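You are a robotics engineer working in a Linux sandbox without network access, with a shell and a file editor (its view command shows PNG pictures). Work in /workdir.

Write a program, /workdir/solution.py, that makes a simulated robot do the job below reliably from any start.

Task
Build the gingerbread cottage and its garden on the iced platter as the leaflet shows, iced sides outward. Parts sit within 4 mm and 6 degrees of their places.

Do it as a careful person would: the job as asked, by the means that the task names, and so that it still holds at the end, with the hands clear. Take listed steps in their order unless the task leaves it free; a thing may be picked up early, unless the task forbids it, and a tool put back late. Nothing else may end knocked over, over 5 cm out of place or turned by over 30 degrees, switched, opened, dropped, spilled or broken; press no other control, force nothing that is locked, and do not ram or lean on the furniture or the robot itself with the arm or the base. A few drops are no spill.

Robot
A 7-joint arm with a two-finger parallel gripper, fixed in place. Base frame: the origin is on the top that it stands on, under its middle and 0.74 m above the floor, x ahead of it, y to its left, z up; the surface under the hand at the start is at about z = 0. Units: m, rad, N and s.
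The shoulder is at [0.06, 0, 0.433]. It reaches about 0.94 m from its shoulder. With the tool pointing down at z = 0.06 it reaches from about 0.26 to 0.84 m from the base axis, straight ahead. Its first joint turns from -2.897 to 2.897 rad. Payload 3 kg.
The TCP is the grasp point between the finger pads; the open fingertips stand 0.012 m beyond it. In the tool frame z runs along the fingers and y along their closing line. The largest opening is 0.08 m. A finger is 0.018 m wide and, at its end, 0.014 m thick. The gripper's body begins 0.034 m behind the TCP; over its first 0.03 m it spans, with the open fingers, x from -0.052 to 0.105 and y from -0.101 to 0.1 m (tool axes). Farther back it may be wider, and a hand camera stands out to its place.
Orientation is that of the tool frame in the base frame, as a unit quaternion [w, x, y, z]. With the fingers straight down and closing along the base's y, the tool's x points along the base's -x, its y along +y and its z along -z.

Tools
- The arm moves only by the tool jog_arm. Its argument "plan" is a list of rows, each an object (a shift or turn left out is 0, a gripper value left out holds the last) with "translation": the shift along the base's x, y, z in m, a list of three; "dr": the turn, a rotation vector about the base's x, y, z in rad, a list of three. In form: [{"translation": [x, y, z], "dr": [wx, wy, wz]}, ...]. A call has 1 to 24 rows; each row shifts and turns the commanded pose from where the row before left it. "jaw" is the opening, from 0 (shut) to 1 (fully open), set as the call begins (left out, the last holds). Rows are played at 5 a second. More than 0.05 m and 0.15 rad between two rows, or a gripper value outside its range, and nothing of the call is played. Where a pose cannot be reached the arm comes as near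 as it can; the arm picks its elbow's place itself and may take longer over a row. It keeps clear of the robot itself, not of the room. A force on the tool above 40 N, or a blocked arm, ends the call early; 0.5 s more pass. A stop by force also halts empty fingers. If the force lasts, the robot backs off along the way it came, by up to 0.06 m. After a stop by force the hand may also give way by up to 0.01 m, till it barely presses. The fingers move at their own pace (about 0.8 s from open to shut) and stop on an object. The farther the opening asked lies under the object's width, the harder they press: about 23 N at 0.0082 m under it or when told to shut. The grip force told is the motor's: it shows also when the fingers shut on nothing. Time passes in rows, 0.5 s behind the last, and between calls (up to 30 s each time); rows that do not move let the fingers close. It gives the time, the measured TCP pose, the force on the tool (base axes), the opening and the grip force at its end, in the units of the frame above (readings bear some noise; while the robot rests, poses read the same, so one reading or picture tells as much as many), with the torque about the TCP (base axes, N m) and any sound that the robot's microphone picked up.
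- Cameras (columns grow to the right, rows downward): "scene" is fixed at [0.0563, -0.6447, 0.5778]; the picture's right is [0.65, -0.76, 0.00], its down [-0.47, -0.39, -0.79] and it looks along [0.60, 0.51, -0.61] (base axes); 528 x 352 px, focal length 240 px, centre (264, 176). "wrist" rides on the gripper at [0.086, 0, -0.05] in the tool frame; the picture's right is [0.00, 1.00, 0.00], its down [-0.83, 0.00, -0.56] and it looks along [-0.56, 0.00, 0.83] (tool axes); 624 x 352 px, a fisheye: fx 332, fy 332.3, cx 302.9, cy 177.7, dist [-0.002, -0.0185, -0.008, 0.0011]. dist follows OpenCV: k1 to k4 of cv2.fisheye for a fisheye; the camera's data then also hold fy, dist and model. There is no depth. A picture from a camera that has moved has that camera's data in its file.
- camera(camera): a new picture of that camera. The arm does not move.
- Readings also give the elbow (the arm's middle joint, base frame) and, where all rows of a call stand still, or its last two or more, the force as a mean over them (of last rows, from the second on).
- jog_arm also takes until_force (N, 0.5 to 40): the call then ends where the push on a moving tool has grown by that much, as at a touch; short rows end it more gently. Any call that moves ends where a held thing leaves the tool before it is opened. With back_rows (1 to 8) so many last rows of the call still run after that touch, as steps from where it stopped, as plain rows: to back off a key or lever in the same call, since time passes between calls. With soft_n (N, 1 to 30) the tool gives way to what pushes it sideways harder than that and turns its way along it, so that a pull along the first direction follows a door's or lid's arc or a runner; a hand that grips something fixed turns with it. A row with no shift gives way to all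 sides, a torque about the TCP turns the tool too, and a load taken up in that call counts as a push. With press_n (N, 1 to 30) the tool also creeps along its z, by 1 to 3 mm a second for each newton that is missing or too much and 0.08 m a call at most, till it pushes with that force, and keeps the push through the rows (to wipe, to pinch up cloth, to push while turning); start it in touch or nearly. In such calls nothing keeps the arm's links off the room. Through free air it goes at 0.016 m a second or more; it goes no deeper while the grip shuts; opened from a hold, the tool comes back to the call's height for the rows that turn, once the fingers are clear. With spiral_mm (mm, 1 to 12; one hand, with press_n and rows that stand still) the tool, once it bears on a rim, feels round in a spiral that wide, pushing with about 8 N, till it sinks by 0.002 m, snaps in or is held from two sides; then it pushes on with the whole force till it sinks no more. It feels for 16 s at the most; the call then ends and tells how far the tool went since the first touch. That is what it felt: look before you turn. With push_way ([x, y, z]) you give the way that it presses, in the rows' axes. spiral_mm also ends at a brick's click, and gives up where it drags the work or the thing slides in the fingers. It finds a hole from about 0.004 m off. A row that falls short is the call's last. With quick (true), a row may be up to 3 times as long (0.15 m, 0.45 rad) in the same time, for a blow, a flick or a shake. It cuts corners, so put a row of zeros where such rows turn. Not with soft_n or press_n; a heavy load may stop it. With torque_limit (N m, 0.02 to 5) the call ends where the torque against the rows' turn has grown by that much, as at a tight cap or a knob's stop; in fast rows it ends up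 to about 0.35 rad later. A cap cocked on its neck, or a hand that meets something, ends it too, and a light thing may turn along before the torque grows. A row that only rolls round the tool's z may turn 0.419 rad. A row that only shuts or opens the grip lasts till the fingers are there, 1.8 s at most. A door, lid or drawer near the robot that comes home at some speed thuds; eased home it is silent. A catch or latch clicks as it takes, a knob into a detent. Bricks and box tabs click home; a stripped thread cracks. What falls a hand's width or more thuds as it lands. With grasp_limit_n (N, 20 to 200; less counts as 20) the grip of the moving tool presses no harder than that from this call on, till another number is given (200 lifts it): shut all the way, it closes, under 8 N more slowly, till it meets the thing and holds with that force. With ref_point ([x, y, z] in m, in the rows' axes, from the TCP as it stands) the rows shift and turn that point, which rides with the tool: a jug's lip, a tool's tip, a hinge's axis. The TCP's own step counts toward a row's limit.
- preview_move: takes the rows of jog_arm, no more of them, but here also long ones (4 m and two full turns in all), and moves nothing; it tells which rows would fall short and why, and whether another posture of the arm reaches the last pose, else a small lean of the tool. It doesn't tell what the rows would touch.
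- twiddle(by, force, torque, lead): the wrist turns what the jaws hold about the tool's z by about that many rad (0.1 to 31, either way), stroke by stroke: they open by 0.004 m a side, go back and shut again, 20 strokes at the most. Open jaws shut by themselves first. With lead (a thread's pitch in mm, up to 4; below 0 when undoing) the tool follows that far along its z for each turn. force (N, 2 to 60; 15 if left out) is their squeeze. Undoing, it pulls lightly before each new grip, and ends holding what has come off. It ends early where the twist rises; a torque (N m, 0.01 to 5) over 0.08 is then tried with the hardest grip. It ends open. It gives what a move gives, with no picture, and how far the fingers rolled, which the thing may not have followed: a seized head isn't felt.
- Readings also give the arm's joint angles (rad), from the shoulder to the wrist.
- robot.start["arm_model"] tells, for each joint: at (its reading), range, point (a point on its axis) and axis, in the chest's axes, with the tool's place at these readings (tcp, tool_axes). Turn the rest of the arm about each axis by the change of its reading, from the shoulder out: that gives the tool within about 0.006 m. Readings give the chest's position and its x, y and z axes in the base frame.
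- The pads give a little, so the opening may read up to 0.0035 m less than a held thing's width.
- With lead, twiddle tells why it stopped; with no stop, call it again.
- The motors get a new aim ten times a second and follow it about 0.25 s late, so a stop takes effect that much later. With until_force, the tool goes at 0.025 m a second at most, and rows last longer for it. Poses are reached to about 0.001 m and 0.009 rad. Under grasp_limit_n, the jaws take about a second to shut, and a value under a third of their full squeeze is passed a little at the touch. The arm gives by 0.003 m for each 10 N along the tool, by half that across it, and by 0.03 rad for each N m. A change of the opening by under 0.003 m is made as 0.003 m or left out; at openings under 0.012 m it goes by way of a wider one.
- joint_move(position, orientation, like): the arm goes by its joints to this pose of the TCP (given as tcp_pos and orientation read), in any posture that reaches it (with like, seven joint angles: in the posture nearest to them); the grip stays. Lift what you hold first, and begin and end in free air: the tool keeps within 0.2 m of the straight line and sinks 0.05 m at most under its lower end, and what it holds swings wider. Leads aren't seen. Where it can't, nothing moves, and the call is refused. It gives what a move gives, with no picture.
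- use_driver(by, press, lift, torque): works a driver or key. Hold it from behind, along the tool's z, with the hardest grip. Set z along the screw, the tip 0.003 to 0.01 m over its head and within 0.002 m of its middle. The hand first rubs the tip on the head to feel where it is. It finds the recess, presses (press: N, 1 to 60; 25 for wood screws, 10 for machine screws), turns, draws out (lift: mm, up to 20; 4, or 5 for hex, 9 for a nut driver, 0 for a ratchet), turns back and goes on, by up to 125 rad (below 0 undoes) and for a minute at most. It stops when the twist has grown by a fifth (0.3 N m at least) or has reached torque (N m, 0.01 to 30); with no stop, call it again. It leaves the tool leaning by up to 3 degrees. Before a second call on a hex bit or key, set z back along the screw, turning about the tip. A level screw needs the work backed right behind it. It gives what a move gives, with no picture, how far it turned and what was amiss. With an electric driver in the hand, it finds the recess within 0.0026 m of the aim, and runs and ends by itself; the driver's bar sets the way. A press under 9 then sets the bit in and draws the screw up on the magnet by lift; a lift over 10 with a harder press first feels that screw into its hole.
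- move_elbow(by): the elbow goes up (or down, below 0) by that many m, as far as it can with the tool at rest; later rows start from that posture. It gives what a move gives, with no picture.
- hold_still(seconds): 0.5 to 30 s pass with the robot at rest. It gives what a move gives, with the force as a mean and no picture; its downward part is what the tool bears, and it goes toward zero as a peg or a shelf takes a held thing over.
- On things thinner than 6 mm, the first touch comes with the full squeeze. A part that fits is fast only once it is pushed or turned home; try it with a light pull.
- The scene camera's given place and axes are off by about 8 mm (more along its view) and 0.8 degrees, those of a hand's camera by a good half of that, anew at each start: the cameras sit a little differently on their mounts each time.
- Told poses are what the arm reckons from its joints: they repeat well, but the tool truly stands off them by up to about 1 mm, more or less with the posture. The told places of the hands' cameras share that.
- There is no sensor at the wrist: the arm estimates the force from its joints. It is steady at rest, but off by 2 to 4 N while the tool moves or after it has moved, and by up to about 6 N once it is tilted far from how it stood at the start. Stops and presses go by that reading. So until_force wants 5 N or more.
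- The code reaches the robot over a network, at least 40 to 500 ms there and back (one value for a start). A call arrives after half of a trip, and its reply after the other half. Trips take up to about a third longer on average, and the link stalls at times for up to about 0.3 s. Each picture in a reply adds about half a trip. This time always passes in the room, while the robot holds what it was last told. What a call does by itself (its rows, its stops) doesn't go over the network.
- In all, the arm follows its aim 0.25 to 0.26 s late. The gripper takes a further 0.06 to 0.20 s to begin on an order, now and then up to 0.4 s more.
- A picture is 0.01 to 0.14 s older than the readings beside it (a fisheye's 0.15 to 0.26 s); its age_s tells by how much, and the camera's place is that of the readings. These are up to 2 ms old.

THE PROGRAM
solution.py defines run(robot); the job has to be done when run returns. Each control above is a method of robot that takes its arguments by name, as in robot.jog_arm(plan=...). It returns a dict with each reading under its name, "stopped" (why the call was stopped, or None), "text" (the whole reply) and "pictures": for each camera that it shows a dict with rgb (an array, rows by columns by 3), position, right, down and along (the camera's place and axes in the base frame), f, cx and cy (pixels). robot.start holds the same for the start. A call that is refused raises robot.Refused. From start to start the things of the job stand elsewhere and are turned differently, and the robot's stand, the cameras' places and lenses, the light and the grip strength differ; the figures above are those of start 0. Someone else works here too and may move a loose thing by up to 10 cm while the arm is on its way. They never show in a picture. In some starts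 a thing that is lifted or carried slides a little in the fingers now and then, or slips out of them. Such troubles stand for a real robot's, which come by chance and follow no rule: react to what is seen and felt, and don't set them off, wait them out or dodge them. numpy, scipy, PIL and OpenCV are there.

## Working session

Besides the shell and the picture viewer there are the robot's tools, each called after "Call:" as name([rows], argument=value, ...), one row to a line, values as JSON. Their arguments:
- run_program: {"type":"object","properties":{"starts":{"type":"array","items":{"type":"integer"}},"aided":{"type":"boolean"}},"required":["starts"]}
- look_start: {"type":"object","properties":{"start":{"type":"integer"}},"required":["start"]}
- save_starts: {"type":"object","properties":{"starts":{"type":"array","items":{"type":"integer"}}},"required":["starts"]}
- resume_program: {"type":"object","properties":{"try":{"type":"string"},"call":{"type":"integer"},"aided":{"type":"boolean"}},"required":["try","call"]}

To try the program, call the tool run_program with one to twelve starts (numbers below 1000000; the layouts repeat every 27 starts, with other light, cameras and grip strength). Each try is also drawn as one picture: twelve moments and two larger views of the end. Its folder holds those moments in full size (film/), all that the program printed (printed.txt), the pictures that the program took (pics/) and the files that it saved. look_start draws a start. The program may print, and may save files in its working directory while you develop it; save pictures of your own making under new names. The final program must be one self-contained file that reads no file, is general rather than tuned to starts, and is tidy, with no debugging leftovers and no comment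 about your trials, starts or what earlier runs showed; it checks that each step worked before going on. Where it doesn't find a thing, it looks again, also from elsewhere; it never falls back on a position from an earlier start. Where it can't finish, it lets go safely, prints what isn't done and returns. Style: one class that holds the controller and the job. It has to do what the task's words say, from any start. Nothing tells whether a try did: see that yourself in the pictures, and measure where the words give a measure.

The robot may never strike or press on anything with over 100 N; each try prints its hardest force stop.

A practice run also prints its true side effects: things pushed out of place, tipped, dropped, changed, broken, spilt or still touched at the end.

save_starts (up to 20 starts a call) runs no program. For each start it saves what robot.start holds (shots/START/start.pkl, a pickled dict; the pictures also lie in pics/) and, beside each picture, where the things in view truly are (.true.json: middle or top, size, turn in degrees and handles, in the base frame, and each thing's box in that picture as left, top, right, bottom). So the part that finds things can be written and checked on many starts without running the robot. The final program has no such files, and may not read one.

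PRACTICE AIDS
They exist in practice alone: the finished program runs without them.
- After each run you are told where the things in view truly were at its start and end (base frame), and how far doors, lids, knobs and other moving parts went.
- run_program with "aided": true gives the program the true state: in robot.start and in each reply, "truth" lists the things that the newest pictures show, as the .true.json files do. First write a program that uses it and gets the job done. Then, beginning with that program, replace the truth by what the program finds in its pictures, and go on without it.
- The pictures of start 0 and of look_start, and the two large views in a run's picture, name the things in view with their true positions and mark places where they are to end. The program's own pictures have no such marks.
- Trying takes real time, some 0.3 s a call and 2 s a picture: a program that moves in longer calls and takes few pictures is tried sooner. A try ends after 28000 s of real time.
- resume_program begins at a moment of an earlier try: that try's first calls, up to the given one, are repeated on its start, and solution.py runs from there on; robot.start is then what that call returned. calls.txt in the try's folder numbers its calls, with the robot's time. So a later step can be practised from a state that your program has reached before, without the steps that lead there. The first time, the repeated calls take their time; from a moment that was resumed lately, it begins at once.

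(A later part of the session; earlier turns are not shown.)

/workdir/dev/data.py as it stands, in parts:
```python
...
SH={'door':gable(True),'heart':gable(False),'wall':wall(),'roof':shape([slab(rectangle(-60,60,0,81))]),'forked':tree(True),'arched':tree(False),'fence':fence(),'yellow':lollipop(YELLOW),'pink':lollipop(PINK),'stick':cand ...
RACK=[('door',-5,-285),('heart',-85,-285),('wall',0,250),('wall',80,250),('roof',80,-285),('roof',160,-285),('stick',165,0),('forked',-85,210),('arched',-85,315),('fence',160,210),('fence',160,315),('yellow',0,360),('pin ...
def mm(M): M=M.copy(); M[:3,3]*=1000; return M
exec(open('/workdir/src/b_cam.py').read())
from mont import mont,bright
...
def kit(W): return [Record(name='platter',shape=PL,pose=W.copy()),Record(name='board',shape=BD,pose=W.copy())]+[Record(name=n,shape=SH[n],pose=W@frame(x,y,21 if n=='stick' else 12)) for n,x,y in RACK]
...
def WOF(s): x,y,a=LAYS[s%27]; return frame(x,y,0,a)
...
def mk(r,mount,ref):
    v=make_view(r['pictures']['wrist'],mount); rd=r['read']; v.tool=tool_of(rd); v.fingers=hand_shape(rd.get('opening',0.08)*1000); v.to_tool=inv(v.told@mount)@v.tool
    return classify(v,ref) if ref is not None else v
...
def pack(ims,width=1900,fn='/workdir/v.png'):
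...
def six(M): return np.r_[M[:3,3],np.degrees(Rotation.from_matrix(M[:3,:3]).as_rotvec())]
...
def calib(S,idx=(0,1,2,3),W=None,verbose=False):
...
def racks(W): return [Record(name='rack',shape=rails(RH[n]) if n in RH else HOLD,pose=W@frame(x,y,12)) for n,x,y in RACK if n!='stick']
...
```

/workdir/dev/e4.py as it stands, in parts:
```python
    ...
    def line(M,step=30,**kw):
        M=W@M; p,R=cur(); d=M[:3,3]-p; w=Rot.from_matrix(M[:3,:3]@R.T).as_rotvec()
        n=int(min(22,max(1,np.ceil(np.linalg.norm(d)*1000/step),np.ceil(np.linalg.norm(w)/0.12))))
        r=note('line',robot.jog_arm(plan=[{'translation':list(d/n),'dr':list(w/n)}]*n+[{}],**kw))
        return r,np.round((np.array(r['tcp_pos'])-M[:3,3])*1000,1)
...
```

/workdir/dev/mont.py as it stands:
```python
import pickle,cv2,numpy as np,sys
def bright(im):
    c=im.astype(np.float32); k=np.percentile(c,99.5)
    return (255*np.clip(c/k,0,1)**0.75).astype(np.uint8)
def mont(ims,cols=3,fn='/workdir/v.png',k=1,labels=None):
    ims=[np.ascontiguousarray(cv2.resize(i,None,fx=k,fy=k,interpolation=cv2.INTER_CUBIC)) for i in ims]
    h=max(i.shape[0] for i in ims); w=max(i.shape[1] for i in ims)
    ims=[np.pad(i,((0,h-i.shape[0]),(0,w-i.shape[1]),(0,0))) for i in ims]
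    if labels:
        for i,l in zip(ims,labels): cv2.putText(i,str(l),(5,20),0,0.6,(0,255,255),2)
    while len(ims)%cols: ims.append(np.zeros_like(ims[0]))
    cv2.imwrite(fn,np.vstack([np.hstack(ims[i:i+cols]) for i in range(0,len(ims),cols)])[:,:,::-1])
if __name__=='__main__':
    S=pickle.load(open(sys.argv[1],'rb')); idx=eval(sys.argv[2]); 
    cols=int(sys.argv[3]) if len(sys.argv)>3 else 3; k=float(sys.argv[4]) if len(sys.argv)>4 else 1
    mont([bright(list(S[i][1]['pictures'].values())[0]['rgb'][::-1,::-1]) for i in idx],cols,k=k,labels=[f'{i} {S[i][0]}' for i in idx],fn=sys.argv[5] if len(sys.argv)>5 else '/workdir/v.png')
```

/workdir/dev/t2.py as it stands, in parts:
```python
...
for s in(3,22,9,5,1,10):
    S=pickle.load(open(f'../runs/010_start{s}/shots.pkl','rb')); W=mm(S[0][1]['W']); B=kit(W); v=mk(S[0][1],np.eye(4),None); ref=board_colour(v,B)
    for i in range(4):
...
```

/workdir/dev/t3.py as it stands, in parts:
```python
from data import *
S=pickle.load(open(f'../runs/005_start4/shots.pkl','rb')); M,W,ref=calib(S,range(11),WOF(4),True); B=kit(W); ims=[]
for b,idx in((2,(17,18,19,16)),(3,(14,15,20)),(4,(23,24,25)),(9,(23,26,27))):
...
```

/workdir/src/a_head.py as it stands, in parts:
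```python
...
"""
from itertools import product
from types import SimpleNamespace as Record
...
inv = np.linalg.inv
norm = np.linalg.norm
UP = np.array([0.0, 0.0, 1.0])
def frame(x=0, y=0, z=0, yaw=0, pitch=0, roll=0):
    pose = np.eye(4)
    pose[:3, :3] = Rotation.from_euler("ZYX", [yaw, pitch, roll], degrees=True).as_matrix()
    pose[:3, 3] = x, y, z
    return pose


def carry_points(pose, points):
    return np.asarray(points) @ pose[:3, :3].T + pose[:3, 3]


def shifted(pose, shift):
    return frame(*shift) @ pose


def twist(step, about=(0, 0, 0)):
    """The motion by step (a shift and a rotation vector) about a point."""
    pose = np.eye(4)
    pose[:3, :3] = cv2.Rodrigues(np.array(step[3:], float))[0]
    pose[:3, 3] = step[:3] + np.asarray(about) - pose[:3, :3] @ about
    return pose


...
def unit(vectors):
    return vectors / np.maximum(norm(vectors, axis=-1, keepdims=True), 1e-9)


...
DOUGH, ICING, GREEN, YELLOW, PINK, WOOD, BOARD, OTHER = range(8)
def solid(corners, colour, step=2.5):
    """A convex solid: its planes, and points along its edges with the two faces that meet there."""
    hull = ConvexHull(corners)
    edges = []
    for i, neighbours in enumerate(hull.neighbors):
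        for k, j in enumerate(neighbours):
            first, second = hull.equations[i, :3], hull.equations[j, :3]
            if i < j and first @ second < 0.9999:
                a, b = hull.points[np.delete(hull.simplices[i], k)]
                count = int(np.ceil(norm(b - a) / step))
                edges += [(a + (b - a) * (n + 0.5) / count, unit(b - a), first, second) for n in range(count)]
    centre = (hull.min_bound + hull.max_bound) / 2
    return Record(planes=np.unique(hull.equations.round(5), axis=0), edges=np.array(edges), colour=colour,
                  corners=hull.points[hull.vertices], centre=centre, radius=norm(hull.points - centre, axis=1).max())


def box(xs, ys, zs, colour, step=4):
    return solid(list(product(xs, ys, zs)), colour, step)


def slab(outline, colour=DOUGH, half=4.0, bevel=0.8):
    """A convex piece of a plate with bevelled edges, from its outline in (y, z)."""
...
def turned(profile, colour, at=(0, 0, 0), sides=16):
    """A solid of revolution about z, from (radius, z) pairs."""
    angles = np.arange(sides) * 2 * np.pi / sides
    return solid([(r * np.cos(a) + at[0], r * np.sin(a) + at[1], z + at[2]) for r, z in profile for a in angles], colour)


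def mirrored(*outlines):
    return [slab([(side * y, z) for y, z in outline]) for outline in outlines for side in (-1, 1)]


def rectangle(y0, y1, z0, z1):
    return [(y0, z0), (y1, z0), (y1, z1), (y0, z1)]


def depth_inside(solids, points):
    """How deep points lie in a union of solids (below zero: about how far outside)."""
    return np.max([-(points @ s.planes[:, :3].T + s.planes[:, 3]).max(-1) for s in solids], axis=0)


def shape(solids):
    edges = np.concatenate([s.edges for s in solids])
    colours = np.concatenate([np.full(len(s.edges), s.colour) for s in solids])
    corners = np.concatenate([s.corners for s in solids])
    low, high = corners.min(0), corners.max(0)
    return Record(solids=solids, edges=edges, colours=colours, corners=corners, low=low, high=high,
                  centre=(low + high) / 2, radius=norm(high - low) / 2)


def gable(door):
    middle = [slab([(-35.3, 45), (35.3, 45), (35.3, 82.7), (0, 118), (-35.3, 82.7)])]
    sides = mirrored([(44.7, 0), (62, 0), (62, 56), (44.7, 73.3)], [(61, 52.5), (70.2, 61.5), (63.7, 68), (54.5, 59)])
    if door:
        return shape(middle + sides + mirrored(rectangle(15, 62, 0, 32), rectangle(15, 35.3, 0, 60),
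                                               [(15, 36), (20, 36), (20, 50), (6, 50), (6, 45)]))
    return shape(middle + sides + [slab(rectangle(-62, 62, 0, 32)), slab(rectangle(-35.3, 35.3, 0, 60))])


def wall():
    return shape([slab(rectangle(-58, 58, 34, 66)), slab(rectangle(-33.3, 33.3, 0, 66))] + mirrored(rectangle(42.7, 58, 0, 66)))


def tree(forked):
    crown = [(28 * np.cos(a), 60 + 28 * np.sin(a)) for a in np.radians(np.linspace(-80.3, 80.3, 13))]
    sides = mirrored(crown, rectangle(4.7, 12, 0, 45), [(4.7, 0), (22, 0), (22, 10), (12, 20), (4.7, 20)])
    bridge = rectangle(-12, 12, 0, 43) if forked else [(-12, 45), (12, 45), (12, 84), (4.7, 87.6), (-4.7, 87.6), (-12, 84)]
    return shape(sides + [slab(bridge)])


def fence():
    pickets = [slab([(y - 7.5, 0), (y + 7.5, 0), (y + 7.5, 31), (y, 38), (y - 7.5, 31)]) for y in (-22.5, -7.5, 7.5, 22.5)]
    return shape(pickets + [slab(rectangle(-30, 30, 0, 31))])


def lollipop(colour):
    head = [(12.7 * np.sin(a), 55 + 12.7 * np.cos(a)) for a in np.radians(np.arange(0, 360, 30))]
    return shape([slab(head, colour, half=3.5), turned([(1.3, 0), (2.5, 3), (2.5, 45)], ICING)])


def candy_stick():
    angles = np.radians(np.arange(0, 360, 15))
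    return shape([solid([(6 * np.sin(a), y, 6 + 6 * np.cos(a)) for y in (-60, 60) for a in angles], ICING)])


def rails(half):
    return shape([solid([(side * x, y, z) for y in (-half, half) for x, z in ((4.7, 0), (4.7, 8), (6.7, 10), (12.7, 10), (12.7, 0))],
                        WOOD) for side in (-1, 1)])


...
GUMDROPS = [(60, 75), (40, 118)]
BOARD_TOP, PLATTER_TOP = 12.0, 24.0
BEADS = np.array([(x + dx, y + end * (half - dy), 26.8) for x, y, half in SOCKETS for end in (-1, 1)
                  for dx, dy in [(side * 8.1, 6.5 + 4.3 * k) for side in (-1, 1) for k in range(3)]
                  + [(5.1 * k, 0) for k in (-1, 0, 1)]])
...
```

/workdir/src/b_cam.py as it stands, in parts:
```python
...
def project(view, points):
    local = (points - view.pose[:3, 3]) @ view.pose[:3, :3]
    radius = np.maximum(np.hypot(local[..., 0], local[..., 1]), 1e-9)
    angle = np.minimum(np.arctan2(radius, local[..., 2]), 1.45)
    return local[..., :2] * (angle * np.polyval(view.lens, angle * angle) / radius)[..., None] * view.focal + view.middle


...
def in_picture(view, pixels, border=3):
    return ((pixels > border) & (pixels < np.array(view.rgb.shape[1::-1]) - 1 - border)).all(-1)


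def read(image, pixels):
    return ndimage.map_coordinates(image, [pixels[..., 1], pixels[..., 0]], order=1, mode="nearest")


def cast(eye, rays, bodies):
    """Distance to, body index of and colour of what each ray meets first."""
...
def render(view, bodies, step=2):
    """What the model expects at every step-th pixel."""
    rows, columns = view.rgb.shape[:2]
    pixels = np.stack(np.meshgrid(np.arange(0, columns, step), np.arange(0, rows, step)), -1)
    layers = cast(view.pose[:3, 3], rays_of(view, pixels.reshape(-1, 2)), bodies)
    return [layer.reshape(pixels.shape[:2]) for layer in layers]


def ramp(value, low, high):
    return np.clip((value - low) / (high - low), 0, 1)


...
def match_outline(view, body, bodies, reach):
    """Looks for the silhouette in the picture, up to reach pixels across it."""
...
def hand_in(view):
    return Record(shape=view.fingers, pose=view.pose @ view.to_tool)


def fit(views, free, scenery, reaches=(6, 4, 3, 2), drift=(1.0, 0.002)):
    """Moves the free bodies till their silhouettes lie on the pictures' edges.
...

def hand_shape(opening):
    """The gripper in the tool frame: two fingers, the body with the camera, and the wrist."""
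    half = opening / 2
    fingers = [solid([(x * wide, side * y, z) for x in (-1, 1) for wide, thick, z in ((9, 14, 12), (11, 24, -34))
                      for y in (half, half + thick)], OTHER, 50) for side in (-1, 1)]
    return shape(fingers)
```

View /workdir/v.png

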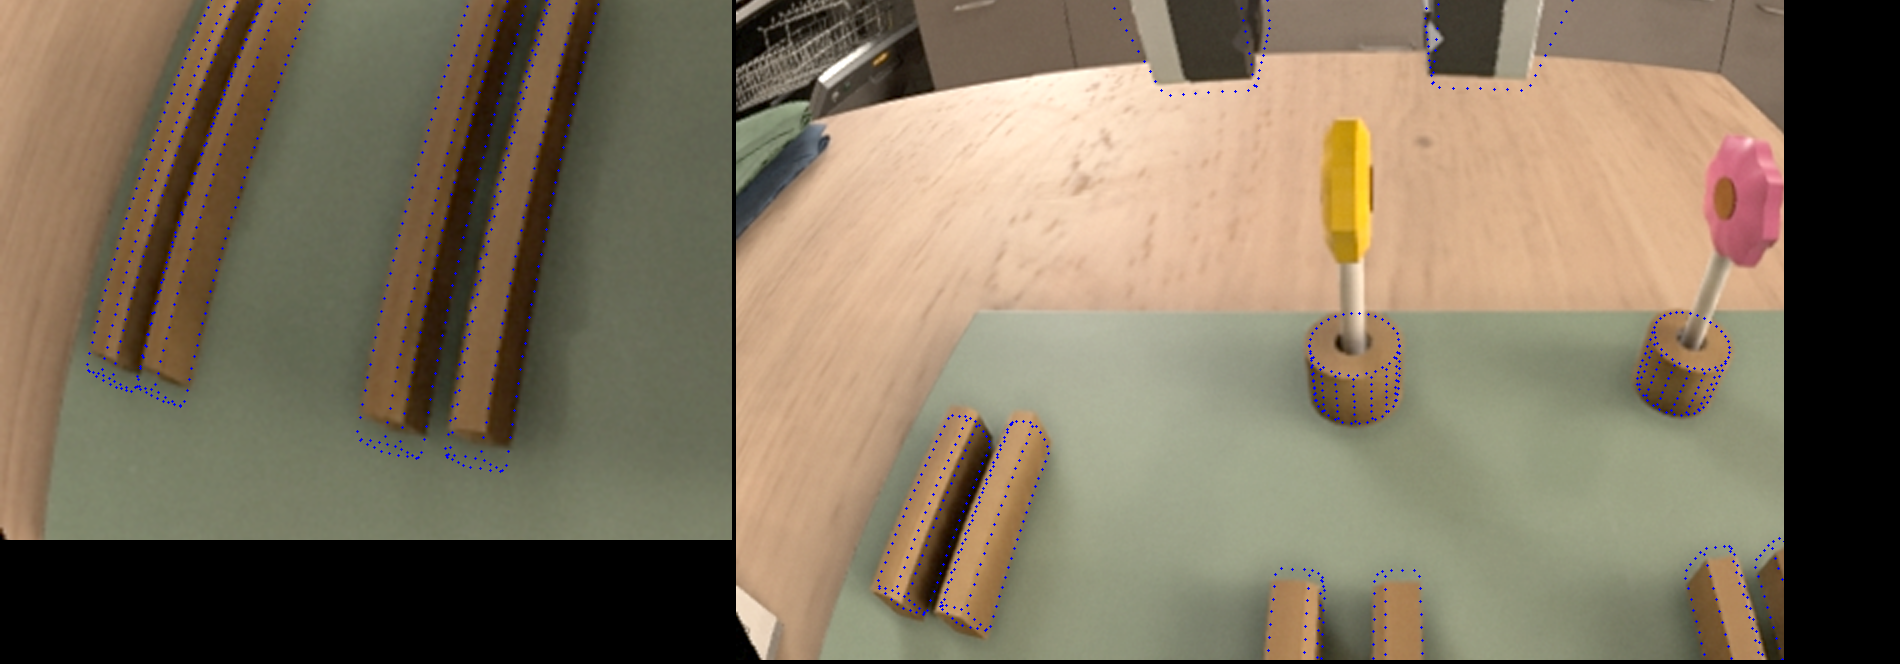

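```bash
cd /workdir/dev; sed -i "s/^RH=.*/RH={'door':56,'heart':56,'wall':56,'roof':56,'forked':26,'arched':26,'fence':26}/" data.py; cat > t5.py <<'E'
from data import *
ORD=[2,3,4,5,6,7,8,9,10,11,12,13,14]
acc={}
def gather(v,B,present,R):
    parts=[B[j] for j in present]
    fit([v],[(b,np.zeros(6),(0,0,0)) for b in parts+([B[0]] if len(present)==13 else [])],[B[1]]+R+([B[0]] if len(present)<13 else []),(4,3,2,2),(1.5,.003))
    for b in parts:
        s=match_outline(v,b,[B[0],B[1]]+parts+R+[hand_in(v)],4)
        if len(s.offset)==0: continue
        acc.setdefault(b.name.replace('door','heart') if 0 else b.name,[]).append(np.c_[carry_points(inv(b.pose),s.points),s.normal@b.pose[:3,:3],s.offset/s.scale,s.scale])
for s in(3,22,9,5):
    S=pickle.load(open(f'../runs/010_start{s}/shots.pkl','rb')); M,W,ref=calib(S); B=kit(W); R=racks(W)
    for i in range(4): gather(mk(S[i][1],M,ref),B,ORD,R)
    for k in range(13): gather(mk(S[4+4*k][1],M,ref),B,ORD[k:],R)
S=pickle.load(open(f'../runs/005_start4/shots.pkl','rb')); M,W,ref=calib(S,range(11),WOF(4)); B=kit(W); R=racks(W)
for i in range(11,33):
    v=mk(S[i][1],M,ref); fit([v],[(b,np.zeros(6),(0,0,0)) for b in B[2:]],B[:2]+R,(12,10,8,6),(3,.003)); gather(v,B,ORD,R)
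ims=[]
for n,a in acc.items():
    a=np.concatenate(a); a=a[a[:,7]>1.3]; t=abs(a[:,3])>0.9; print(n,len(a),'thick',np.median(a[t&(a[:,3]>0),6]).round(2),np.median(a[t&(a[:,3]<0),6]).round(2),'inplane',np.median(a[abs(a[:,3])<0.6,6]).round(2))
    a=a[abs(a[:,3])<0.75]; a[:,4]*=np.sign(a[:,1]); a[:,1]=abs(a[:,1]); k=6 if SH[n].high[2]>70 else 9
    im=np.full((int(SH[n].high[2]*k)+60,int(SH[n].high[1]*k)+70,3),255,np.uint8); px=lambda p:(int(p[0]*k+20),int(im.shape[0]-20-p[1]*k))
    key=np.round(a[:,1:3]/3).astype(int)
    for q in np.unique(key,axis=0):
        m=(key==q).all(1)
        if m.sum()<5: continue
        p=a[m,1:3].mean(0); nn=a[m,4:6].mean(0); d=np.median(a[m,6])/max(norm(nn),.5)
        cv2.circle(im,px(p),2,(0,0,0),-1); cv2.line(im,px(p),px(p+unit(nn)*d*5),(255,0,0) if d>0 else (0,0,255),2)
    cv2.putText(im,n,(5,15),0,.5,(0,0,0)); ims.append(im)
pack(ims)
E
python3 t5.py
```

```text
door 1563 thick 0.04 -0.07 inplane -0.12
heart 2220 thick -0.2 0.1 inplane -0.05
wall 4521 thick -0.05 -0.05 inplane -0.11
roof 2499 thick -0.4 -0.08 inplane -0.2
stick 841 thick 0.03 -0.09 inplane -0.09
forked 1727 thick -0.01 0.1 inplane -0.14
arched 1634 thick -0.03 0.04 inplane -0.13
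fence 2637 thick -0.14 -0.25 inplane -0.27
yellow 809 thick -0.01 -0.52 inplane -0.05
pink 1041 thick 0.05 0.2 inplane 0.06
```

View /workdir/v.png

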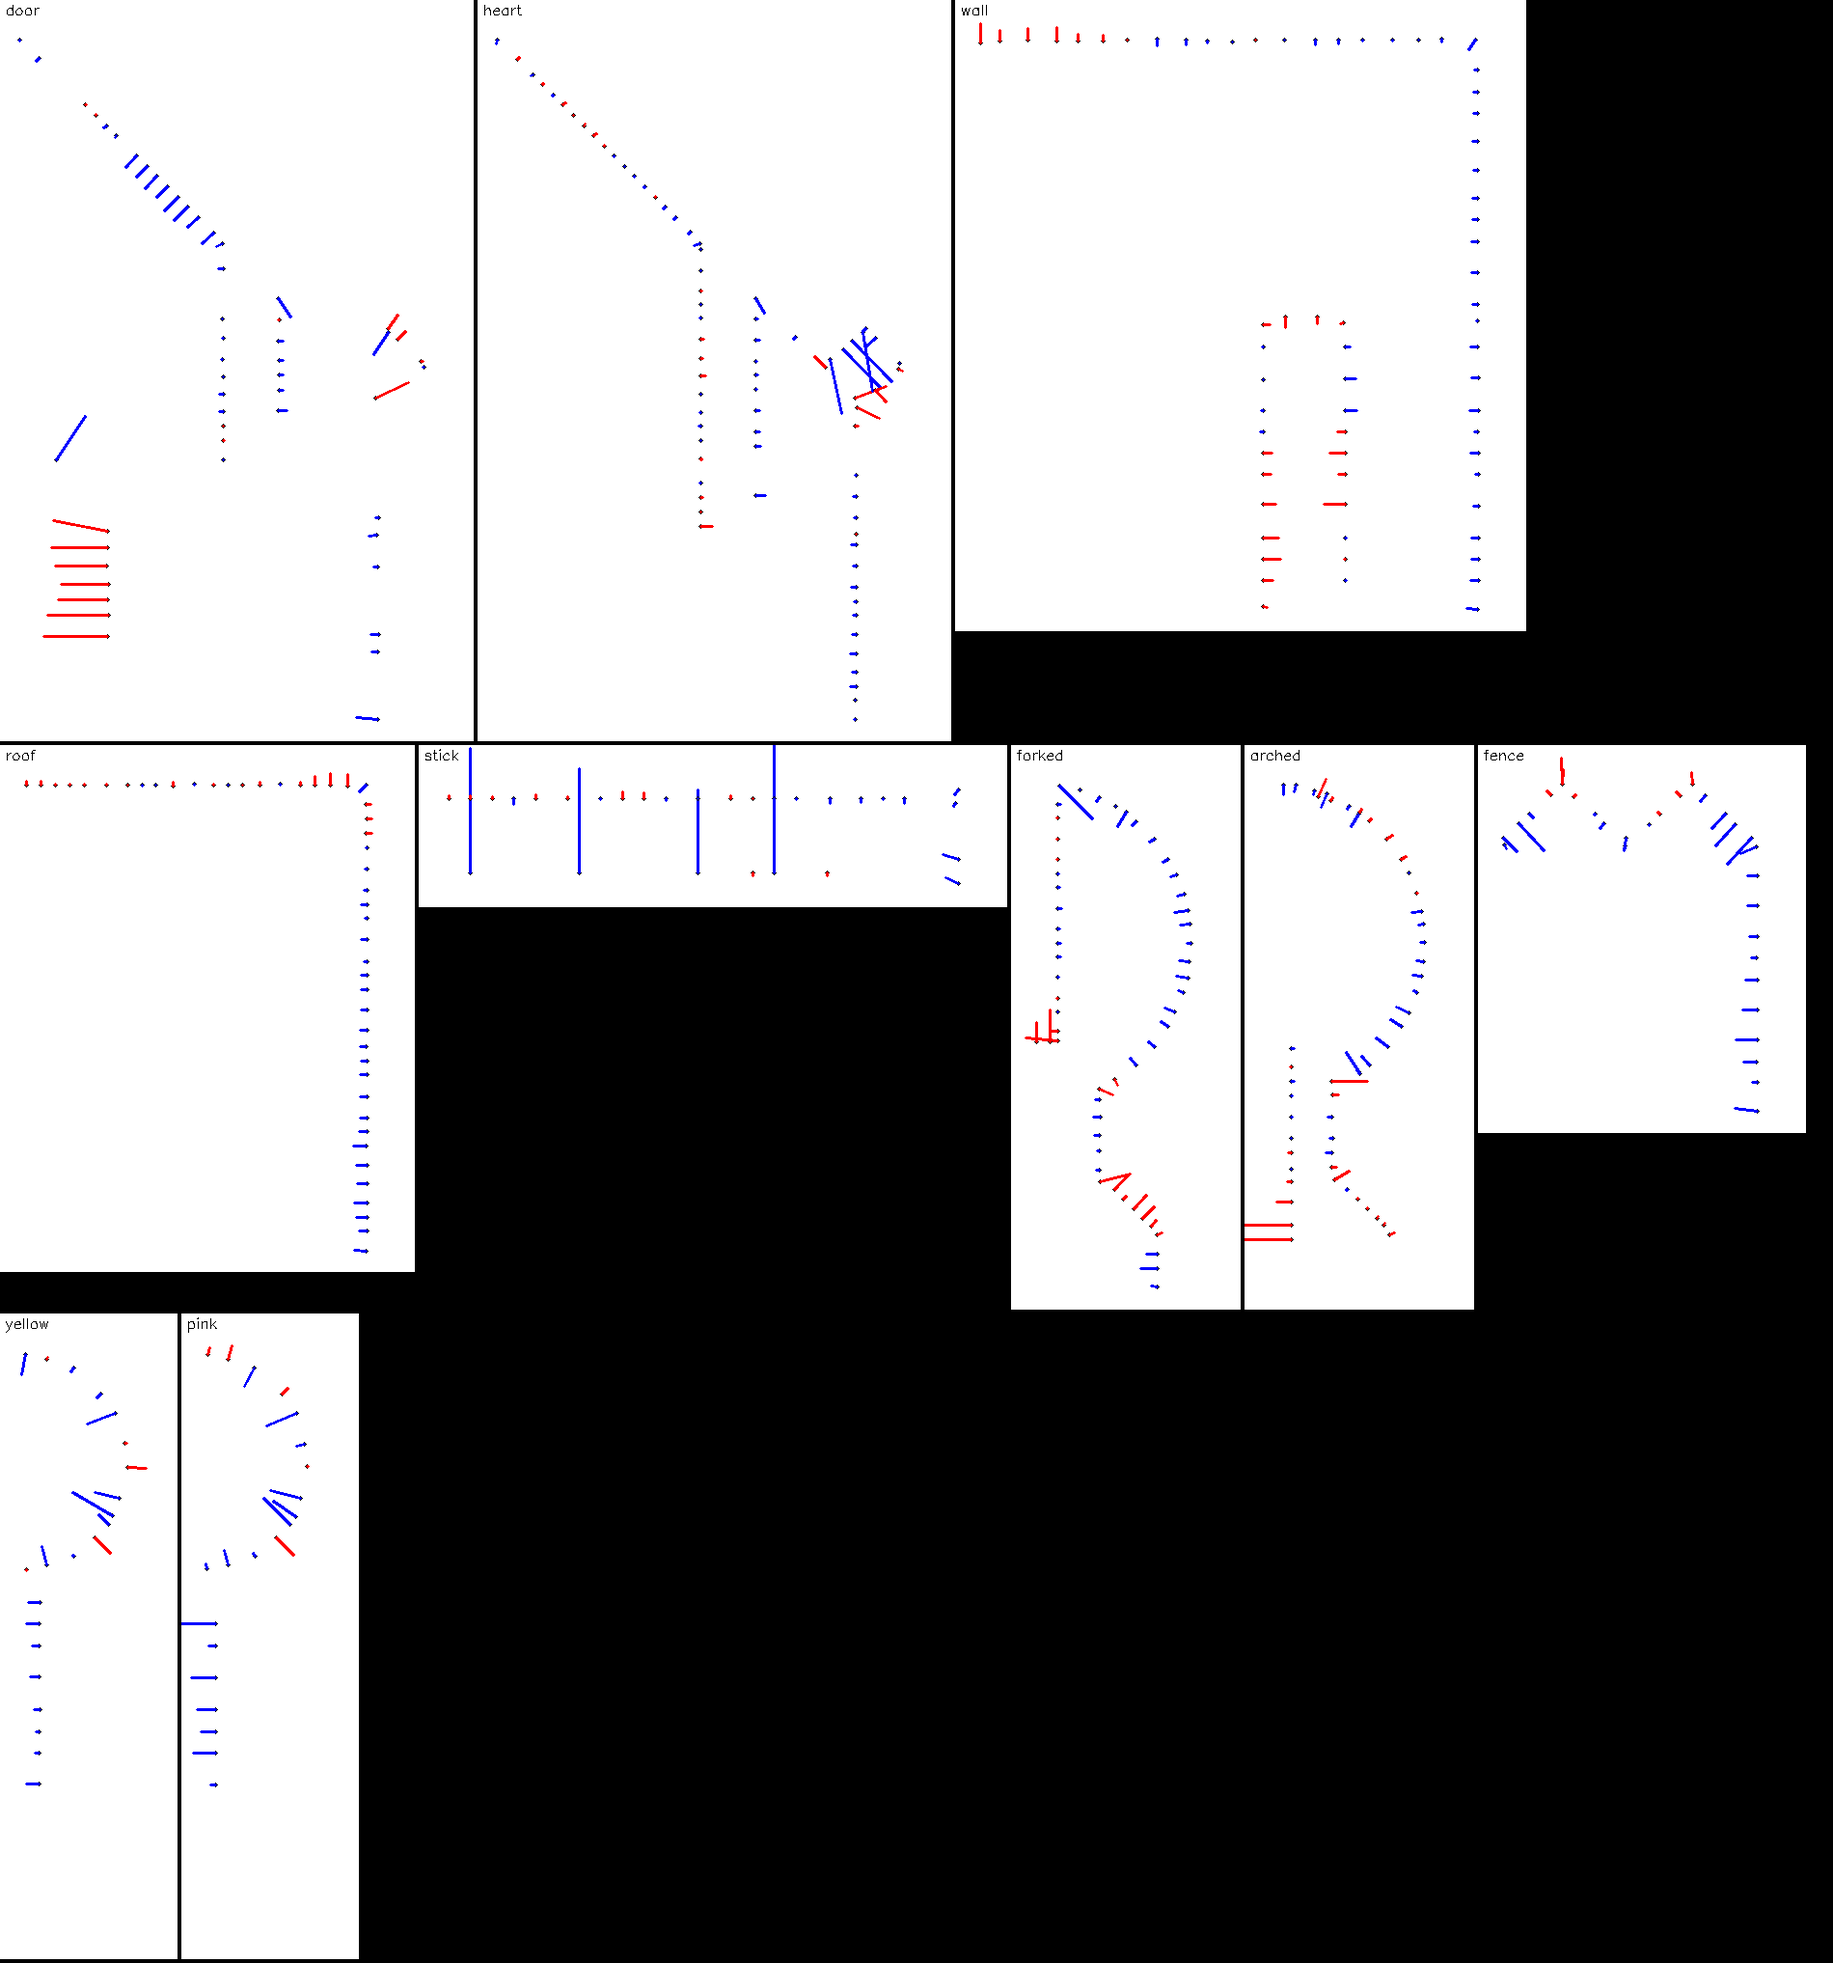

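```bash
cd /workdir/src; python3 - <<'E'
s=open('a_head.py').read()
s=s.replace("[(61, 52.5), (70.2, 61.5), (63.7, 68), (54.5, 59)]","[(60, 51), (70.3, 61.3), (65, 66.6), (54.7, 56.3)]")
s=s.replace("""mirrored(rectangle(15, 62, 0, 32), rectangle(15, 35.3, 0, 60),
                                               [(15, 36), (20, 36), (20, 50), (6, 50), (6, 45)])""","""mirrored(rectangle(13, 62, 0, 32), rectangle(13, 35.3, 0, 60),
                                               [(13, 34), (20, 34), (20, 50), (2, 50), (2, 45)])""")
s=s.replace("(y + 7.5, 31), (y, 38), (y - 7.5, 31)","(y + 7.5, 29.5), (y, 38.5), (y - 7.5, 29.5)").replace("rectangle(-30, 30, 0, 31)","rectangle(-30, 30, 0, 29.5)")
s=s.replace("[(12.7 * np.sin(a), 55 + 12.7 * np.cos(a)) for a in np.radians(np.arange(0, 360, 30))]","[(13 * np.sin(a), 55 + 13 * np.cos(a)) for a in np.radians(np.arange(0, 360, 45))]").replace("half=3.5","half=3.3")
s=s.replace("((4.7, 0), (4.7, 8), (6.7, 10), (12.7, 10), (12.7, 0))","((4.7, 0), (4.7, 10), (12.7, 10), (12.7, 0))")
s=s.replace("mirrored(crown,","mirrored(crown[:-1] + [(7, 87), (4.7, 85)],")
open('a_head.py','w').write(s)
E
cd ../dev; cat > t6.py <<'E'
from data import *
rng=np.random.default_rng(0); Z=np.zeros(6); out={}
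for s in(3,22,9,5):
    S=pickle.load(open(f'../runs/010_start{s}/shots.pkl','rb')); M,W,ref=calib(S); B=kit(W); R=racks(W); placed=[]
    for k in range(13):
        b=B[2+k]; rest=B[3+k:]; P0=b.pose.copy(); v=mk(S[4+4*k][1],M,ref)
        fit([v],[(x,Z,(0,0,0)) for x in rest+[b,B[0]]],[B[1]]+R+placed,(5,4,3,2,2),(1.5,.003))
        b.pose=P0@twist(rng.normal(size=6)*[1,1,.7,.01,.01,.01]); sc=B[:2]+R+rest+placed
        fit([v],[(b,np.array([2,2,1,.02,.02,.02]),(0,0,0))],sc,(8,6,4,3,2,2),(0,0)); e1=six(inv(P0)@b.pose); m1=b.matched,round(b.share,2)
        T=v.pose@v.to_tool; v1=mk(S[5+4*k][1],M,ref); T1=T@inv(v.tool)@v1.tool
        G=inv(T1)@shifted(P0,(0,0,25)); g=[]
        for j in(5,6):
            v=mk(S[j+4*k][1],M,ref)
            if j==6: fit([v],[(B[0],Z,(0,0,0))],[B[1],Record(shape=b.shape,pose=v.tool@G)]+placed,(6,4,3,2),(1.5,.003)); m0=B[0].matched
            T=v.pose@v.to_tool; b.pose=T@G; piv=inv(G)[:3,3]
            fit([v],[(b,np.array([.7,3,3,.05,.015,.015]),piv)],sc,(8,6,4,3,2,2),(0,0)); g.append(six(inv(T@G)@b.pose))
        out.setdefault(k,[]).append((e1,g[0],g[1],m1,b.matched,m0))
        ex=mm(S[7+4*k][1]['exp']); placed.append(Record(shape=b.shape,pose=W@ex))
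f=lambda a:' '.join(f'{x:4.1f}' for x in a)
for k,L in out.items():
    A=np.array([np.r_[l[0],l[1],l[2]] for l in L]); m=A.mean(0); d=A.std(0)
    print(f"{RACK[k][0]:6s} pre {f(m[:6])} |lift {f(m[6:12])} |hov {f(m[12:])}",L[0][3][0],L[0][4],L[0][5]); print(f"    sd     {f(d[:6])} |     {f(d[6:12])} |    {f(d[12:])}")
E
python3 t6.py
```

```text
door   pre -0.1 -0.0 -0.3 -0.3  0.1  0.1 |lift  0.2  0.7 -2.8 -0.2 -0.0 -0.0 |hov -0.1  3.1 -2.9  1.2  0.2 -0.2 82 53 472
    sd      0.8  0.8  0.6  0.7  0.4  0.3 |      0.4  0.6  2.1  0.3  0.2  0.2 |     0.9  0.5  0.9  0.3  0.3  0.3
heart  pre  0.3  0.2  0.1 -0.0 -0.3 -0.0 |lift -0.2 -1.2 -3.3 -0.1 -0.3 -0.0 |hov  0.3 -3.6 -2.0 -0.7 -0.0 -0.2 72 83 303
    sd      0.4  0.4  0.3  0.1  0.3  0.1 |      0.6  0.8  2.0  0.3  0.2  0.1 |     0.2  1.2  1.5  0.3  0.2  0.2
wall   pre  0.4  0.4 -0.4 -0.9 -0.5 -0.0 |lift  0.3  4.6 -4.2  1.0 -0.4  0.1 |hov  0.4  2.0 -2.3  1.0  0.0 -0.0 131 22 267
    sd      1.3  1.1  0.6  0.6  1.0  0.7 |      1.0  2.2  1.5  1.2  0.9  0.2 |     0.3  3.8  1.6  0.7  0.3  0.7
wall   pre  2.7 -0.4 -0.1  0.1 -2.1  0.3 |lift  1.1  1.1 -0.7  0.0 -0.7 -0.3 |hov -0.0  2.6 -1.7  0.7  0.2 -0.2 108 27 234
    sd      0.5  0.8  0.4  0.6  0.4  0.2 |      1.4  4.1  1.8  1.7  1.0  0.3 |     0.6  2.0  1.6  0.8  0.3  0.4
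roof   pre -0.1  0.1 -0.4 -0.6 -0.0 -0.3 |lift -0.3  1.9 -3.2  0.0  0.1  0.0 |hov  0.2  2.0 -3.1  0.5 -0.1 -0.1 42 49 22
    sd      0.4  1.1  0.6  0.1  0.2  0.2 |      0.7  2.7  1.7  1.2  0.6  0.3 |     0.5  1.9  1.2  0.6  0.1  0.3
roof   pre -0.1  0.1 -0.2  0.2 -0.1 -0.2 |lift  0.1 -0.7 -0.6 -0.1 -0.0 -0.1 |hov  0.0 -4.0 -7.1 -3.1  0.3  0.1 27 32 76
    sd      0.6  0.2  0.4  0.1  0.6  0.3 |      0.3  3.2  6.0  2.7  0.1  0.3 |     0.2  2.3  5.0  1.8  0.2  0.1
stick  pre  0.0  0.9  0.0 -0.5 -0.4 -0.1 |lift -0.1  0.2 -0.4 -0.3  0.0 -0.1 |hov  0.2  0.7 -0.0 -0.0 -0.0 -0.0 81 47 190
    sd      0.1  0.9  0.5  0.2  0.5  0.0 |      0.2  0.2  0.6  0.2  0.0  0.2 |     0.5  0.4  0.3  0.3  0.1  0.3
forked pre -1.0 -0.0 -0.5 -0.0  0.5  0.2 |lift -0.3 -0.1 -0.7 -0.4  0.1 -0.2 |hov -0.1  0.3 -1.2 -0.2  0.1 -0.2 37 57 226
    sd      1.6  0.7  0.4  0.6  1.0  0.6 |      0.8  0.9  0.5  0.7  0.3  0.1 |     0.6  0.5  0.5  0.1  0.2  0.2
arched pre  0.9 -0.3 -0.7 -0.4 -0.7  0.1 |lift  0.1  0.2 -0.2  0.1 -0.2 -0.1 |hov  0.2  0.1 -0.2 -0.5 -0.1 -0.0 52 36 190
    sd      1.0  0.2  0.8  0.3  0.7  0.3 |      1.4  0.3  0.6  0.4  0.7  0.1 |     1.1  0.1  0.6  0.6  0.6  0.1
fence  pre  0.0 -0.0 -0.1  0.2 -0.1  0.1 |lift  0.1 -1.5 -4.6 -1.5 -0.2  0.1 |hov  1.3 -1.3 -3.7 -0.8 -0.1 -0.4 113 30 148
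    sd      0.3  0.3  0.5  0.5  0.5  0.2 |      1.0  1.1  1.8  1.0  0.1  0.3 |     1.3  2.0  2.4  2.2  0.2  0.2
fence  pre -0.0  0.1 -0.1  0.5  0.0 -0.0 |lift  0.6  0.6 -1.3 -0.5 -0.3 -0.5 |hov -0.3  0.1 -1.3 -0.6 -0.1  0.0 67 38 102
    sd      0.3  0.5  0.7  0.8  0.5  0.1 |      1.0  0.6  1.3  0.4  0.5  0.3 |     0.8  1.1  2.1  0.8  0.1  0.2
yellow pre -0.2 -0.1 -0.5 -0.5  0.4  0.2 |lift  0.2 -0.2  0.0 -0.3 -0.0  0.1 |hov  0.2  0.6 -0.1  0.1  0.1  0.2 26 23 262
    sd      0.1  0.5  0.4  1.0  0.2  0.3 |      1.3  0.8  0.8  0.4  0.5  0.2 |     1.0  0.9  0.7  0.6  0.3  0.2
pink   pre -0.2 -0.7  0.1 -0.4  0.3 -0.0 |lift -0.5 -0.4 -0.3 -0.1  0.2 -0.0 |hov  0.8  0.8 -0.5  0.2 -0.1  0.1 25 50 213
    sd      0.1  0.7  0.6  0.4  0.1  0.6 |      0.7  0.6  0.5  0.3  0.2  0.2 |     0.9  1.8  0.7  1.0  0.2  0.3
```

```bash
cd /workdir
cd src; python3 - <<'E'
s=open('a_head.py').read()
s=s.replace('''    return Record(solids=solids, edges=edges, colours=colours, corners=corners, low=low, high=high,
''','''    cloud = np.r_[corners, edges[:, 0]]
    cloud = cloud[np.unique(np.round(cloud / 2), axis=0, return_index=True)[1]]
    return Record(solids=solids, edges=edges, colours=colours, corners=corners, cloud=cloud, low=low, high=high,
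''')
s=s.replace('''corners=hull.points[hull.vertices], centre=centre, radius''','''corners=hull.points[hull.vertices], low=hull.min_bound, high=hull.max_bound,
                  centre=centre, radius''')
s=s.replace('''def gable(door):''','''def clearance(movers, obstacles, enough):
    """The least distance between two lists of bodies, up to enough."""
    for mover, obstacle in product(movers, obstacles):
        apart = norm(centre_of(mover) - centre_of(obstacle)) - mover.shape.radius - obstacle.shape.radius
        for one, other in ((mover, obstacle), (obstacle, mover)) if apart < enough else ():
            points = carry_points(inv(other.pose) @ one.pose, one.shape.cloud)
            points = points[((points > other.shape.low - enough) & (points < other.shape.high + enough)).all(1)]
            if len(points):
                low, high = points.min(0) - max(enough, 0), points.max(0) + max(enough, 0)
                near = [s for s in other.shape.solids if (s.high > low).all() and (s.low < high).all()]
                enough = min(enough, -depth_inside(near, points).max()) if near else enough
    return enough


def centre_of(body):
    return carry_points(body.pose, body.shape.centre)


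def gable(door):''')
open('a_head.py','w').write(s)
s=open('b_cam.py').read()
s=s.split('def hand_shape')[0].rstrip()+'\n'
open('b_cam.py','w').write(s)
E
cat >> a_head.py <<'E'


@lru_cache(maxsize=None)
def fingers(opening):
    return shape([solid([(x * wide, side * (opening / 2 + y), z) for x in (-1, 1)
                         for wide, thick, z in ((9, 14, 12), (11, 24, -34)) for y in (0, thick)], OTHER)
                  for side in (-1, 1)])


PALM = shape([box((-52, 36), (-101, 101), (-110, -34), OTHER, 8), box((0, 105), (-35, 35), (-90, -34), OTHER, 8),
              box((-55, 55), (-55, 55), (-270, -110), OTHER, 15)])
ARM_LINK = shape([turned([(40, -55), (70, -20), (70, 20), (40, 55)], OTHER, sides=6)])
LEAFLET_ROOM = shape([solid([(x, y, z) for y in (-330, 380) for x, z in ((-135, 0), (-215, 272), (-420, 272), (-420, 0))],
                            OTHER, 15)])
E
sed -i 's/^from itertools import product/from functools import lru_cache\nfrom itertools import product/' a_head.py
cat > c_kit.py <<'E'


# ---------------------------------------------------------------- the kit and the leaflet's steps

def grip(at, along, closing, width):
    """A way to hold a part: the tool's pose in the part's frame, and the width between the pads."""
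    pose = frame(*at)
    pose[:3, :3] = np.array([np.cross(closing, along), closing, along]).T
    return Record(pose=pose, width=width, by_faces=abs(closing[0]) > 0.9)


def face_grips(spots, width=8):
    """Grips on the two faces, from (y, z, lean of the fingers in the part's plane)."""
    return [grip((0, mirror * y, z), np.array([0, mirror * np.sin(np.radians(lean)), -np.cos(np.radians(lean))]),
                 np.array([side, 0, 0]), width)
            for y, z, lean in spots for mirror in ((1, -1) if y or lean else (1,)) for side in (1, -1)]


def rim_grips(y, z, toward, width):
    """Grips across the rim at (y, z) for a part that lies flat; the fingers lean toward that direction."""
    grips, toward = [], np.array([0, *toward])
    for lean, face, side in product(np.radians([45, 35, 55, 25]), (1, -1), (1, -1)):
        out = np.array([face, 0, 0])
        along = toward * np.sin(lean) - out * np.cos(lean)
        corner = 12 * along - 9 * (toward * np.cos(lean) + out * np.sin(lean))
        grips.append(grip([0, y, z] - 3.5 * out - corner, along, side * np.cross(out, toward), width))
    return grips


def kind(body_shape, grips, count=1, colour=DOUGH, two_faced=True, rack=None):
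    return Record(shape=body_shape, grips=grips, count=count, colour=colour, two_faced=two_faced, rack=rack)


GABLE_GRIPS = face_grips([(0, 98, 0), (0, 98, 20), (-10, 90, 40), (-25, 70, 65)]) + rim_grips(0, 81.5, (0, -1), 70.6)
TREE_GRIPS = (face_grips([(-16, 72, 0), (-16, 72, 15), (-16, 72, 30), (-16, 68, 50)]) + rim_grips(0, 60, (0, -1), 56))
LOLLIPOP_GRIPS = face_grips([(0, 57, lean) for lean in (0, 15, 25, 35, 50)], 7) + rim_grips(0, 55, (0, -1), 26)
HOLDER = shape([turned([(10, 0), (10, 16)], WOOD)])
KINDS = {
    "door gable": kind(gable(True), GABLE_GRIPS, two_faced=False, rack=rails(56)),
    "heart gable": kind(gable(False), GABLE_GRIPS, two_faced=False, rack=rails(56)),
    "wall": kind(wall(), face_grips([(0, 57, 0), (0, 58, 20), (-50, 55, 45), (-50, 50, 65)])
                 + rim_grips(-25, 33, (1, 0), 66) + rim_grips(25, 33, (-1, 0), 66), 2, two_faced=False, rack=rails(56)),
    "roof": kind(shape([slab(rectangle(-60, 60, 0, 81))]),
                 face_grips([(0, 72, 0), (0, 72, 20), (-59, 55, 42), (-59, 55, 55), (-59, 60, 30), (-59, 45, 70)]),
                 2, two_faced=False, rack=rails(56)),
    "candy stick": kind(candy_stick(), face_grips([(0, 13.5, 0), (0, 14.5, 15), (0, 15.5, 30)], 12), colour=ICING),
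    "forked tree": kind(tree(True), TREE_GRIPS, rack=rails(26)),
    "arched tree": kind(tree(False), TREE_GRIPS, rack=rails(26)),
    "fence": kind(fence(), face_grips([(-8, 29, 0), (-8, 30, 15), (-20, 31, 28), (-20, 29, 40), (-20, 27, 50), (-20, 27, 60)])
                  + rim_grips(0, 22, (0, -1), 60), 2, rack=rails(26)),
    "yellow lollipop": kind(lollipop(YELLOW), LOLLIPOP_GRIPS, colour=YELLOW, rack=HOLDER),
    "pink lollipop": kind(lollipop(PINK), LOLLIPOP_GRIPS, colour=PINK, rack=HOLDER),
}


def place(name, pose, depth, way=UP, above=(0, 0, 0)):
    """Where a part belongs.  It comes in against way, is guided for the last depth mm,
    and first lands by above (in its own axes) off its place."""
    return Record(name=name, pose=pose, depth=depth, way=np.array(way), above=np.array(above))


def roof_place(side):
    pose = frame(-25, -45 + side * 60.8, 86.8, yaw=90 * side, pitch=-45)
    return place("roof", pose, 10, pose[:3, 0], (0, 0, 3))


LEAFLET = [
    place("door gable", frame(13, -45, PLATTER_TOP), 9),
    place("heart gable", frame(-63, -45, PLATTER_TOP, yaw=180), 9),
    place("wall", frame(-25, -5, PLATTER_TOP, yaw=90), 83),
    place("wall", frame(-25, -85, PLATTER_TOP, yaw=-90), 83),
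    roof_place(-1),
    roof_place(1),
    place("candy stick", frame(-25, -45, 144, yaw=90), 8),
    place("forked tree", frame(-40, 100, PLATTER_TOP), 9),
    place("arched tree", frame(-40, 100, PLATTER_TOP, yaw=90), 88),
    place("fence", frame(73, 5, PLATTER_TOP), 9),
    place("fence", frame(73, -95, PLATTER_TOP), 9),
    place("yellow lollipop", frame(*GUMDROPS[0], PLATTER_TOP), 14),
    place("pink lollipop", frame(*GUMDROPS[1], PLATTER_TOP), 14),
]
E
cat > c_search.py <<'E'


# ---------------------------------------------------------------- searching

def spot_platter(view):
    """The platter's rough pose from the pattern of its icing beads, and how well that fits."""
    cell, count, half = 4.0, 150, 42
    white = view.rgb.min(-1) + 2
    white = ramp(cv2.GaussianBlur(white, (0, 0), 1) / cv2.GaussianBlur(white, (0, 0), 10), 1.2, 2).astype(np.float32)
    steps = np.arange(-count, count + 1) * cell
    xs, ys = np.meshgrid(steps + view.pose[0, 3], steps + view.pose[1, 3], indexing="ij")
    pixels = project(view, np.stack([xs, ys, np.full_like(xs, 29)], -1))
    top_view = cv2.GaussianBlur((read(white, pixels) * in_picture(view, pixels)).astype(np.float32), (0, 0), 1)
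    best = (0, None)
    for yaw in range(0, 360, 2):
        pattern = np.zeros((2 * half + 1, 2 * half + 1), np.float32)
        np.add.at(pattern, tuple((np.round(carry_points(frame(yaw=yaw), BEADS)[:, :2] / cell).astype(int) + half).T), 1)
        pattern = cv2.GaussianBlur(pattern, (0, 0), 1.2)
        score = cv2.matchTemplate(top_view, pattern, cv2.TM_CCOEFF_NORMED)
        score *= cv2.matchTemplate(top_view, pattern, cv2.TM_CCORR) > 0.1 * pattern.sum()
        i, j = np.unravel_index(score.argmax(), score.shape)
        if score[i, j] > best[0]:
            best = (score[i, j], frame(xs[i + half, j + half], ys[i + half, j + half], 0, yaw))
    return best


def board_colour_in(view, platter_pose):
    beside = [(x, y, BOARD_TOP) for x in range(-80, 81, 10) for y in (-160, 160)] + [(115, y, BOARD_TOP) for y in range(-130, 131, 10)]
    pixels = project(view, carry_points(platter_pose, beside))
    return np.array([np.median(read(view.rgb[..., k], pixels[in_picture(view, pixels)])) for k in range(3)])


def colour_masks(view):
    """Which pixels may show a part of each colour."""
    red = np.log(view.tone[..., 0] / view.tone[..., 1])
    dough = (view.like[DOUGH] > 0.3) | (view.like[GREEN] > 0.5)
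    white = (view.like[ICING] > 0.6) & (red > 0.03) & (red < 0.27)
    masks = {DOUGH: dough, ICING: white, YELLOW: view.like[YELLOW] > 0.3, PINK: view.like[PINK] > 0.3}
    return {colour: cv2.dilate(cv2.morphologyEx(mask.astype(np.uint8), cv2.MORPH_CLOSE, np.ones((5, 5))), np.ones((2, 2)))
            for colour, mask in masks.items()}


def carve(views, known, corner, size, cell=3.0):
    """For each colour, the cells of a box that look so from all sides and are not explained by known bodies."""
    counts = np.ceil(np.array(size) / cell).astype(int)
    points = carry_points(corner, np.indices(counts).reshape(3, -1).T * cell).astype(np.float32)
    colours = (DOUGH, ICING, YELLOW, PINK)
    misses, fresh = np.zeros((2, len(colours), len(points)), np.int8)
    for view in views:
        depth, _, shown = render(view, known + [hand_in(view)])
        depth = ndimage.minimum_filter(depth, 3)
        masks = colour_masks(view)
        alive = np.flatnonzero((misses < 2).any(0))
        pixels = project(view, points[alive])
        alive, (us, vs) = alive[in_picture(view, pixels)], np.round(pixels[in_picture(view, pixels)]).astype(int).T
        seen = norm(points[alive] - view.pose[:3, 3], axis=1) < depth[vs // 2, us // 2] + 2
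        for k, colour in enumerate(colours):
            explained = ndimage.binary_dilation(np.isin(shown, (colour, GREEN)), iterations=2)[vs // 2, us // 2]
            misses[k, alive] += seen & (masks[colour][vs, us] == 0)
            fresh[k, alive] += seen & (masks[colour][vs, us] > 0) & ~explained
    full = (fresh >= 2) * np.where(misses == 0, 1, 0.5 * (misses == 1) * (fresh >= 4))
    return Record(corner=corner, cell=cell, grids={c: grid.reshape(counts).astype(np.float32) for c, grid in zip(colours, full)})


@lru_cache(maxsize=None)
def probes(name):
    """Points in a part's middle plane: inside it, with their colours, and just outside its outline."""
    body = KINDS[name].shape
    step = 2 if len(body.solids) < 3 and KINDS[name].colour != DOUGH else 3
    points = np.array([(0, y, z) for y in np.arange(-78, 79, step) for z in np.arange(-9, 129, step)], float)
    depths = np.array([depth_inside([s], points) for s in body.solids])
    inside, outside = np.flatnonzero(depths.max(0) > 1.5), np.flatnonzero((depths.max(0) < -2.5) & (depths.max(0) > -7))
    outside = outside[points[outside, 2] > 10] if KINDS[name].rack else outside
    inside, outside = (np.random.default_rng(0).permutation(some)[:110] for some in (inside, outside))
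    return points[inside], np.array([s.colour for s in body.solids])[depths.argmax(0)[inside]], points[outside]


def seek(name, hull, grids, upright, rng):
    """The pose in which a part fills the carved cells best, by a random search that narrows down."""
    inside, colours, outside = probes(name)
    main, centre = KINDS[name].colour, KINDS[name].shape.centre
    cells = np.argwhere(hull.grids[main] == 1) * hull.cell
    if not len(cells):
        return 0, None

    def filled(colour, points):
        index = np.round(points / hull.cell).astype(int)
        return grids[colour][tuple(np.clip(index[..., k], 0, grids[colour].shape[k] - 1) for k in range(3))].mean(1)

    def rate(turns, places):
        at = lambda points: np.einsum("nij,pj->npi", turns.as_matrix(), points - centre, optimize=True) + places[:, None]
        return np.mean([filled(c, at(inside[colours == c])) for c in np.unique(colours)], axis=0) - filled(main, at(outside))

    count = 20000
    angles = np.c_[rng.uniform(0, 360, count), rng.choice([0, 90, -90, 45, -45], count) + rng.normal(0, 15, count),
                   rng.choice([0, 0, 0, 45, -45, 90, -90, 180], count)]
    turns = Rotation.from_euler("ZYX", angles * (1, not upright, not upright), degrees=True)
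    places = cells[rng.integers(len(cells), size=count)] - turns.apply(rng.choice(inside[colours == main], count) - centre)
    if upright:
        places[:, 2] = centre[2] + BOARD_TOP
    for spread in np.geomspace(6, 0.7, 12):
        scores = rate(turns, places)
        order = np.argsort(-scores)
        distinct = order[np.sort(np.unique(np.round(places[order] / (4 * spread)), axis=0, return_index=True)[1])]
        parents = np.repeat(distinct[:50], 40)
        noise = rng.normal(0, spread, (len(parents), 6)) * [1, 1, not upright, not upright, not upright, 1]
        noise[::40] = 0
        turns = Rotation.from_rotvec(noise[:, 3:] / KINDS[name].shape.radius) * turns[parents]
        places = places[parents] + noise[:, :3]
    pose = frame(*places[0])
    pose[:3, :3] = turns[0].as_matrix()
    return scores.max(), hull.corner @ pose @ frame(*-centre)


def erase(hull, body):
    for grid in hull.grids.values():
        cells = np.argwhere(grid > 0)
        near = depth_inside(body.shape.solids, carry_points(inv(body.pose) @ hull.corner, cells * hull.cell)) > -9
        grid[tuple(cells[near].T)] = 0


def iced_side(part, views, bodies):
    """+1 or -1: which face of a part shows the thin white lines."""
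    inside = np.array(list(product([0], np.arange(-55, 56, 2.0), np.arange(14, 112, 2.0))))
    inside = inside[depth_inside(part.shape.solids, inside) > 3.5]
    samples = {1: [], -1: []}
    for view, side in product(views, samples):
        sight = carry_points(part.pose, inside + [4.5 * side, 0, 0]) - view.pose[:3, 3]
        pixels = project(view, view.pose[:3, 3] + sight)
        clear = cast(view.pose[:3, 3], unit(sight), bodies + [hand_in(view)])[0] > norm(sight, axis=1)
        clear &= in_picture(view, pixels) & (unit(sight) @ part.pose[:3, 0] * side < -0.2)
        blue = view.tone[..., 2]
        samples[side] += list(read(blue / cv2.morphologyEx(blue, cv2.MORPH_OPEN, np.ones((7, 7))), pixels[clear]) > 2.2)
    white = {side: (np.sum(found) + 0.03 * 100) / (len(found) + 100) for side, found in samples.items()}
    return 1 if white[1] >= white[-1] else -1
E
```

```text
(no output)
```

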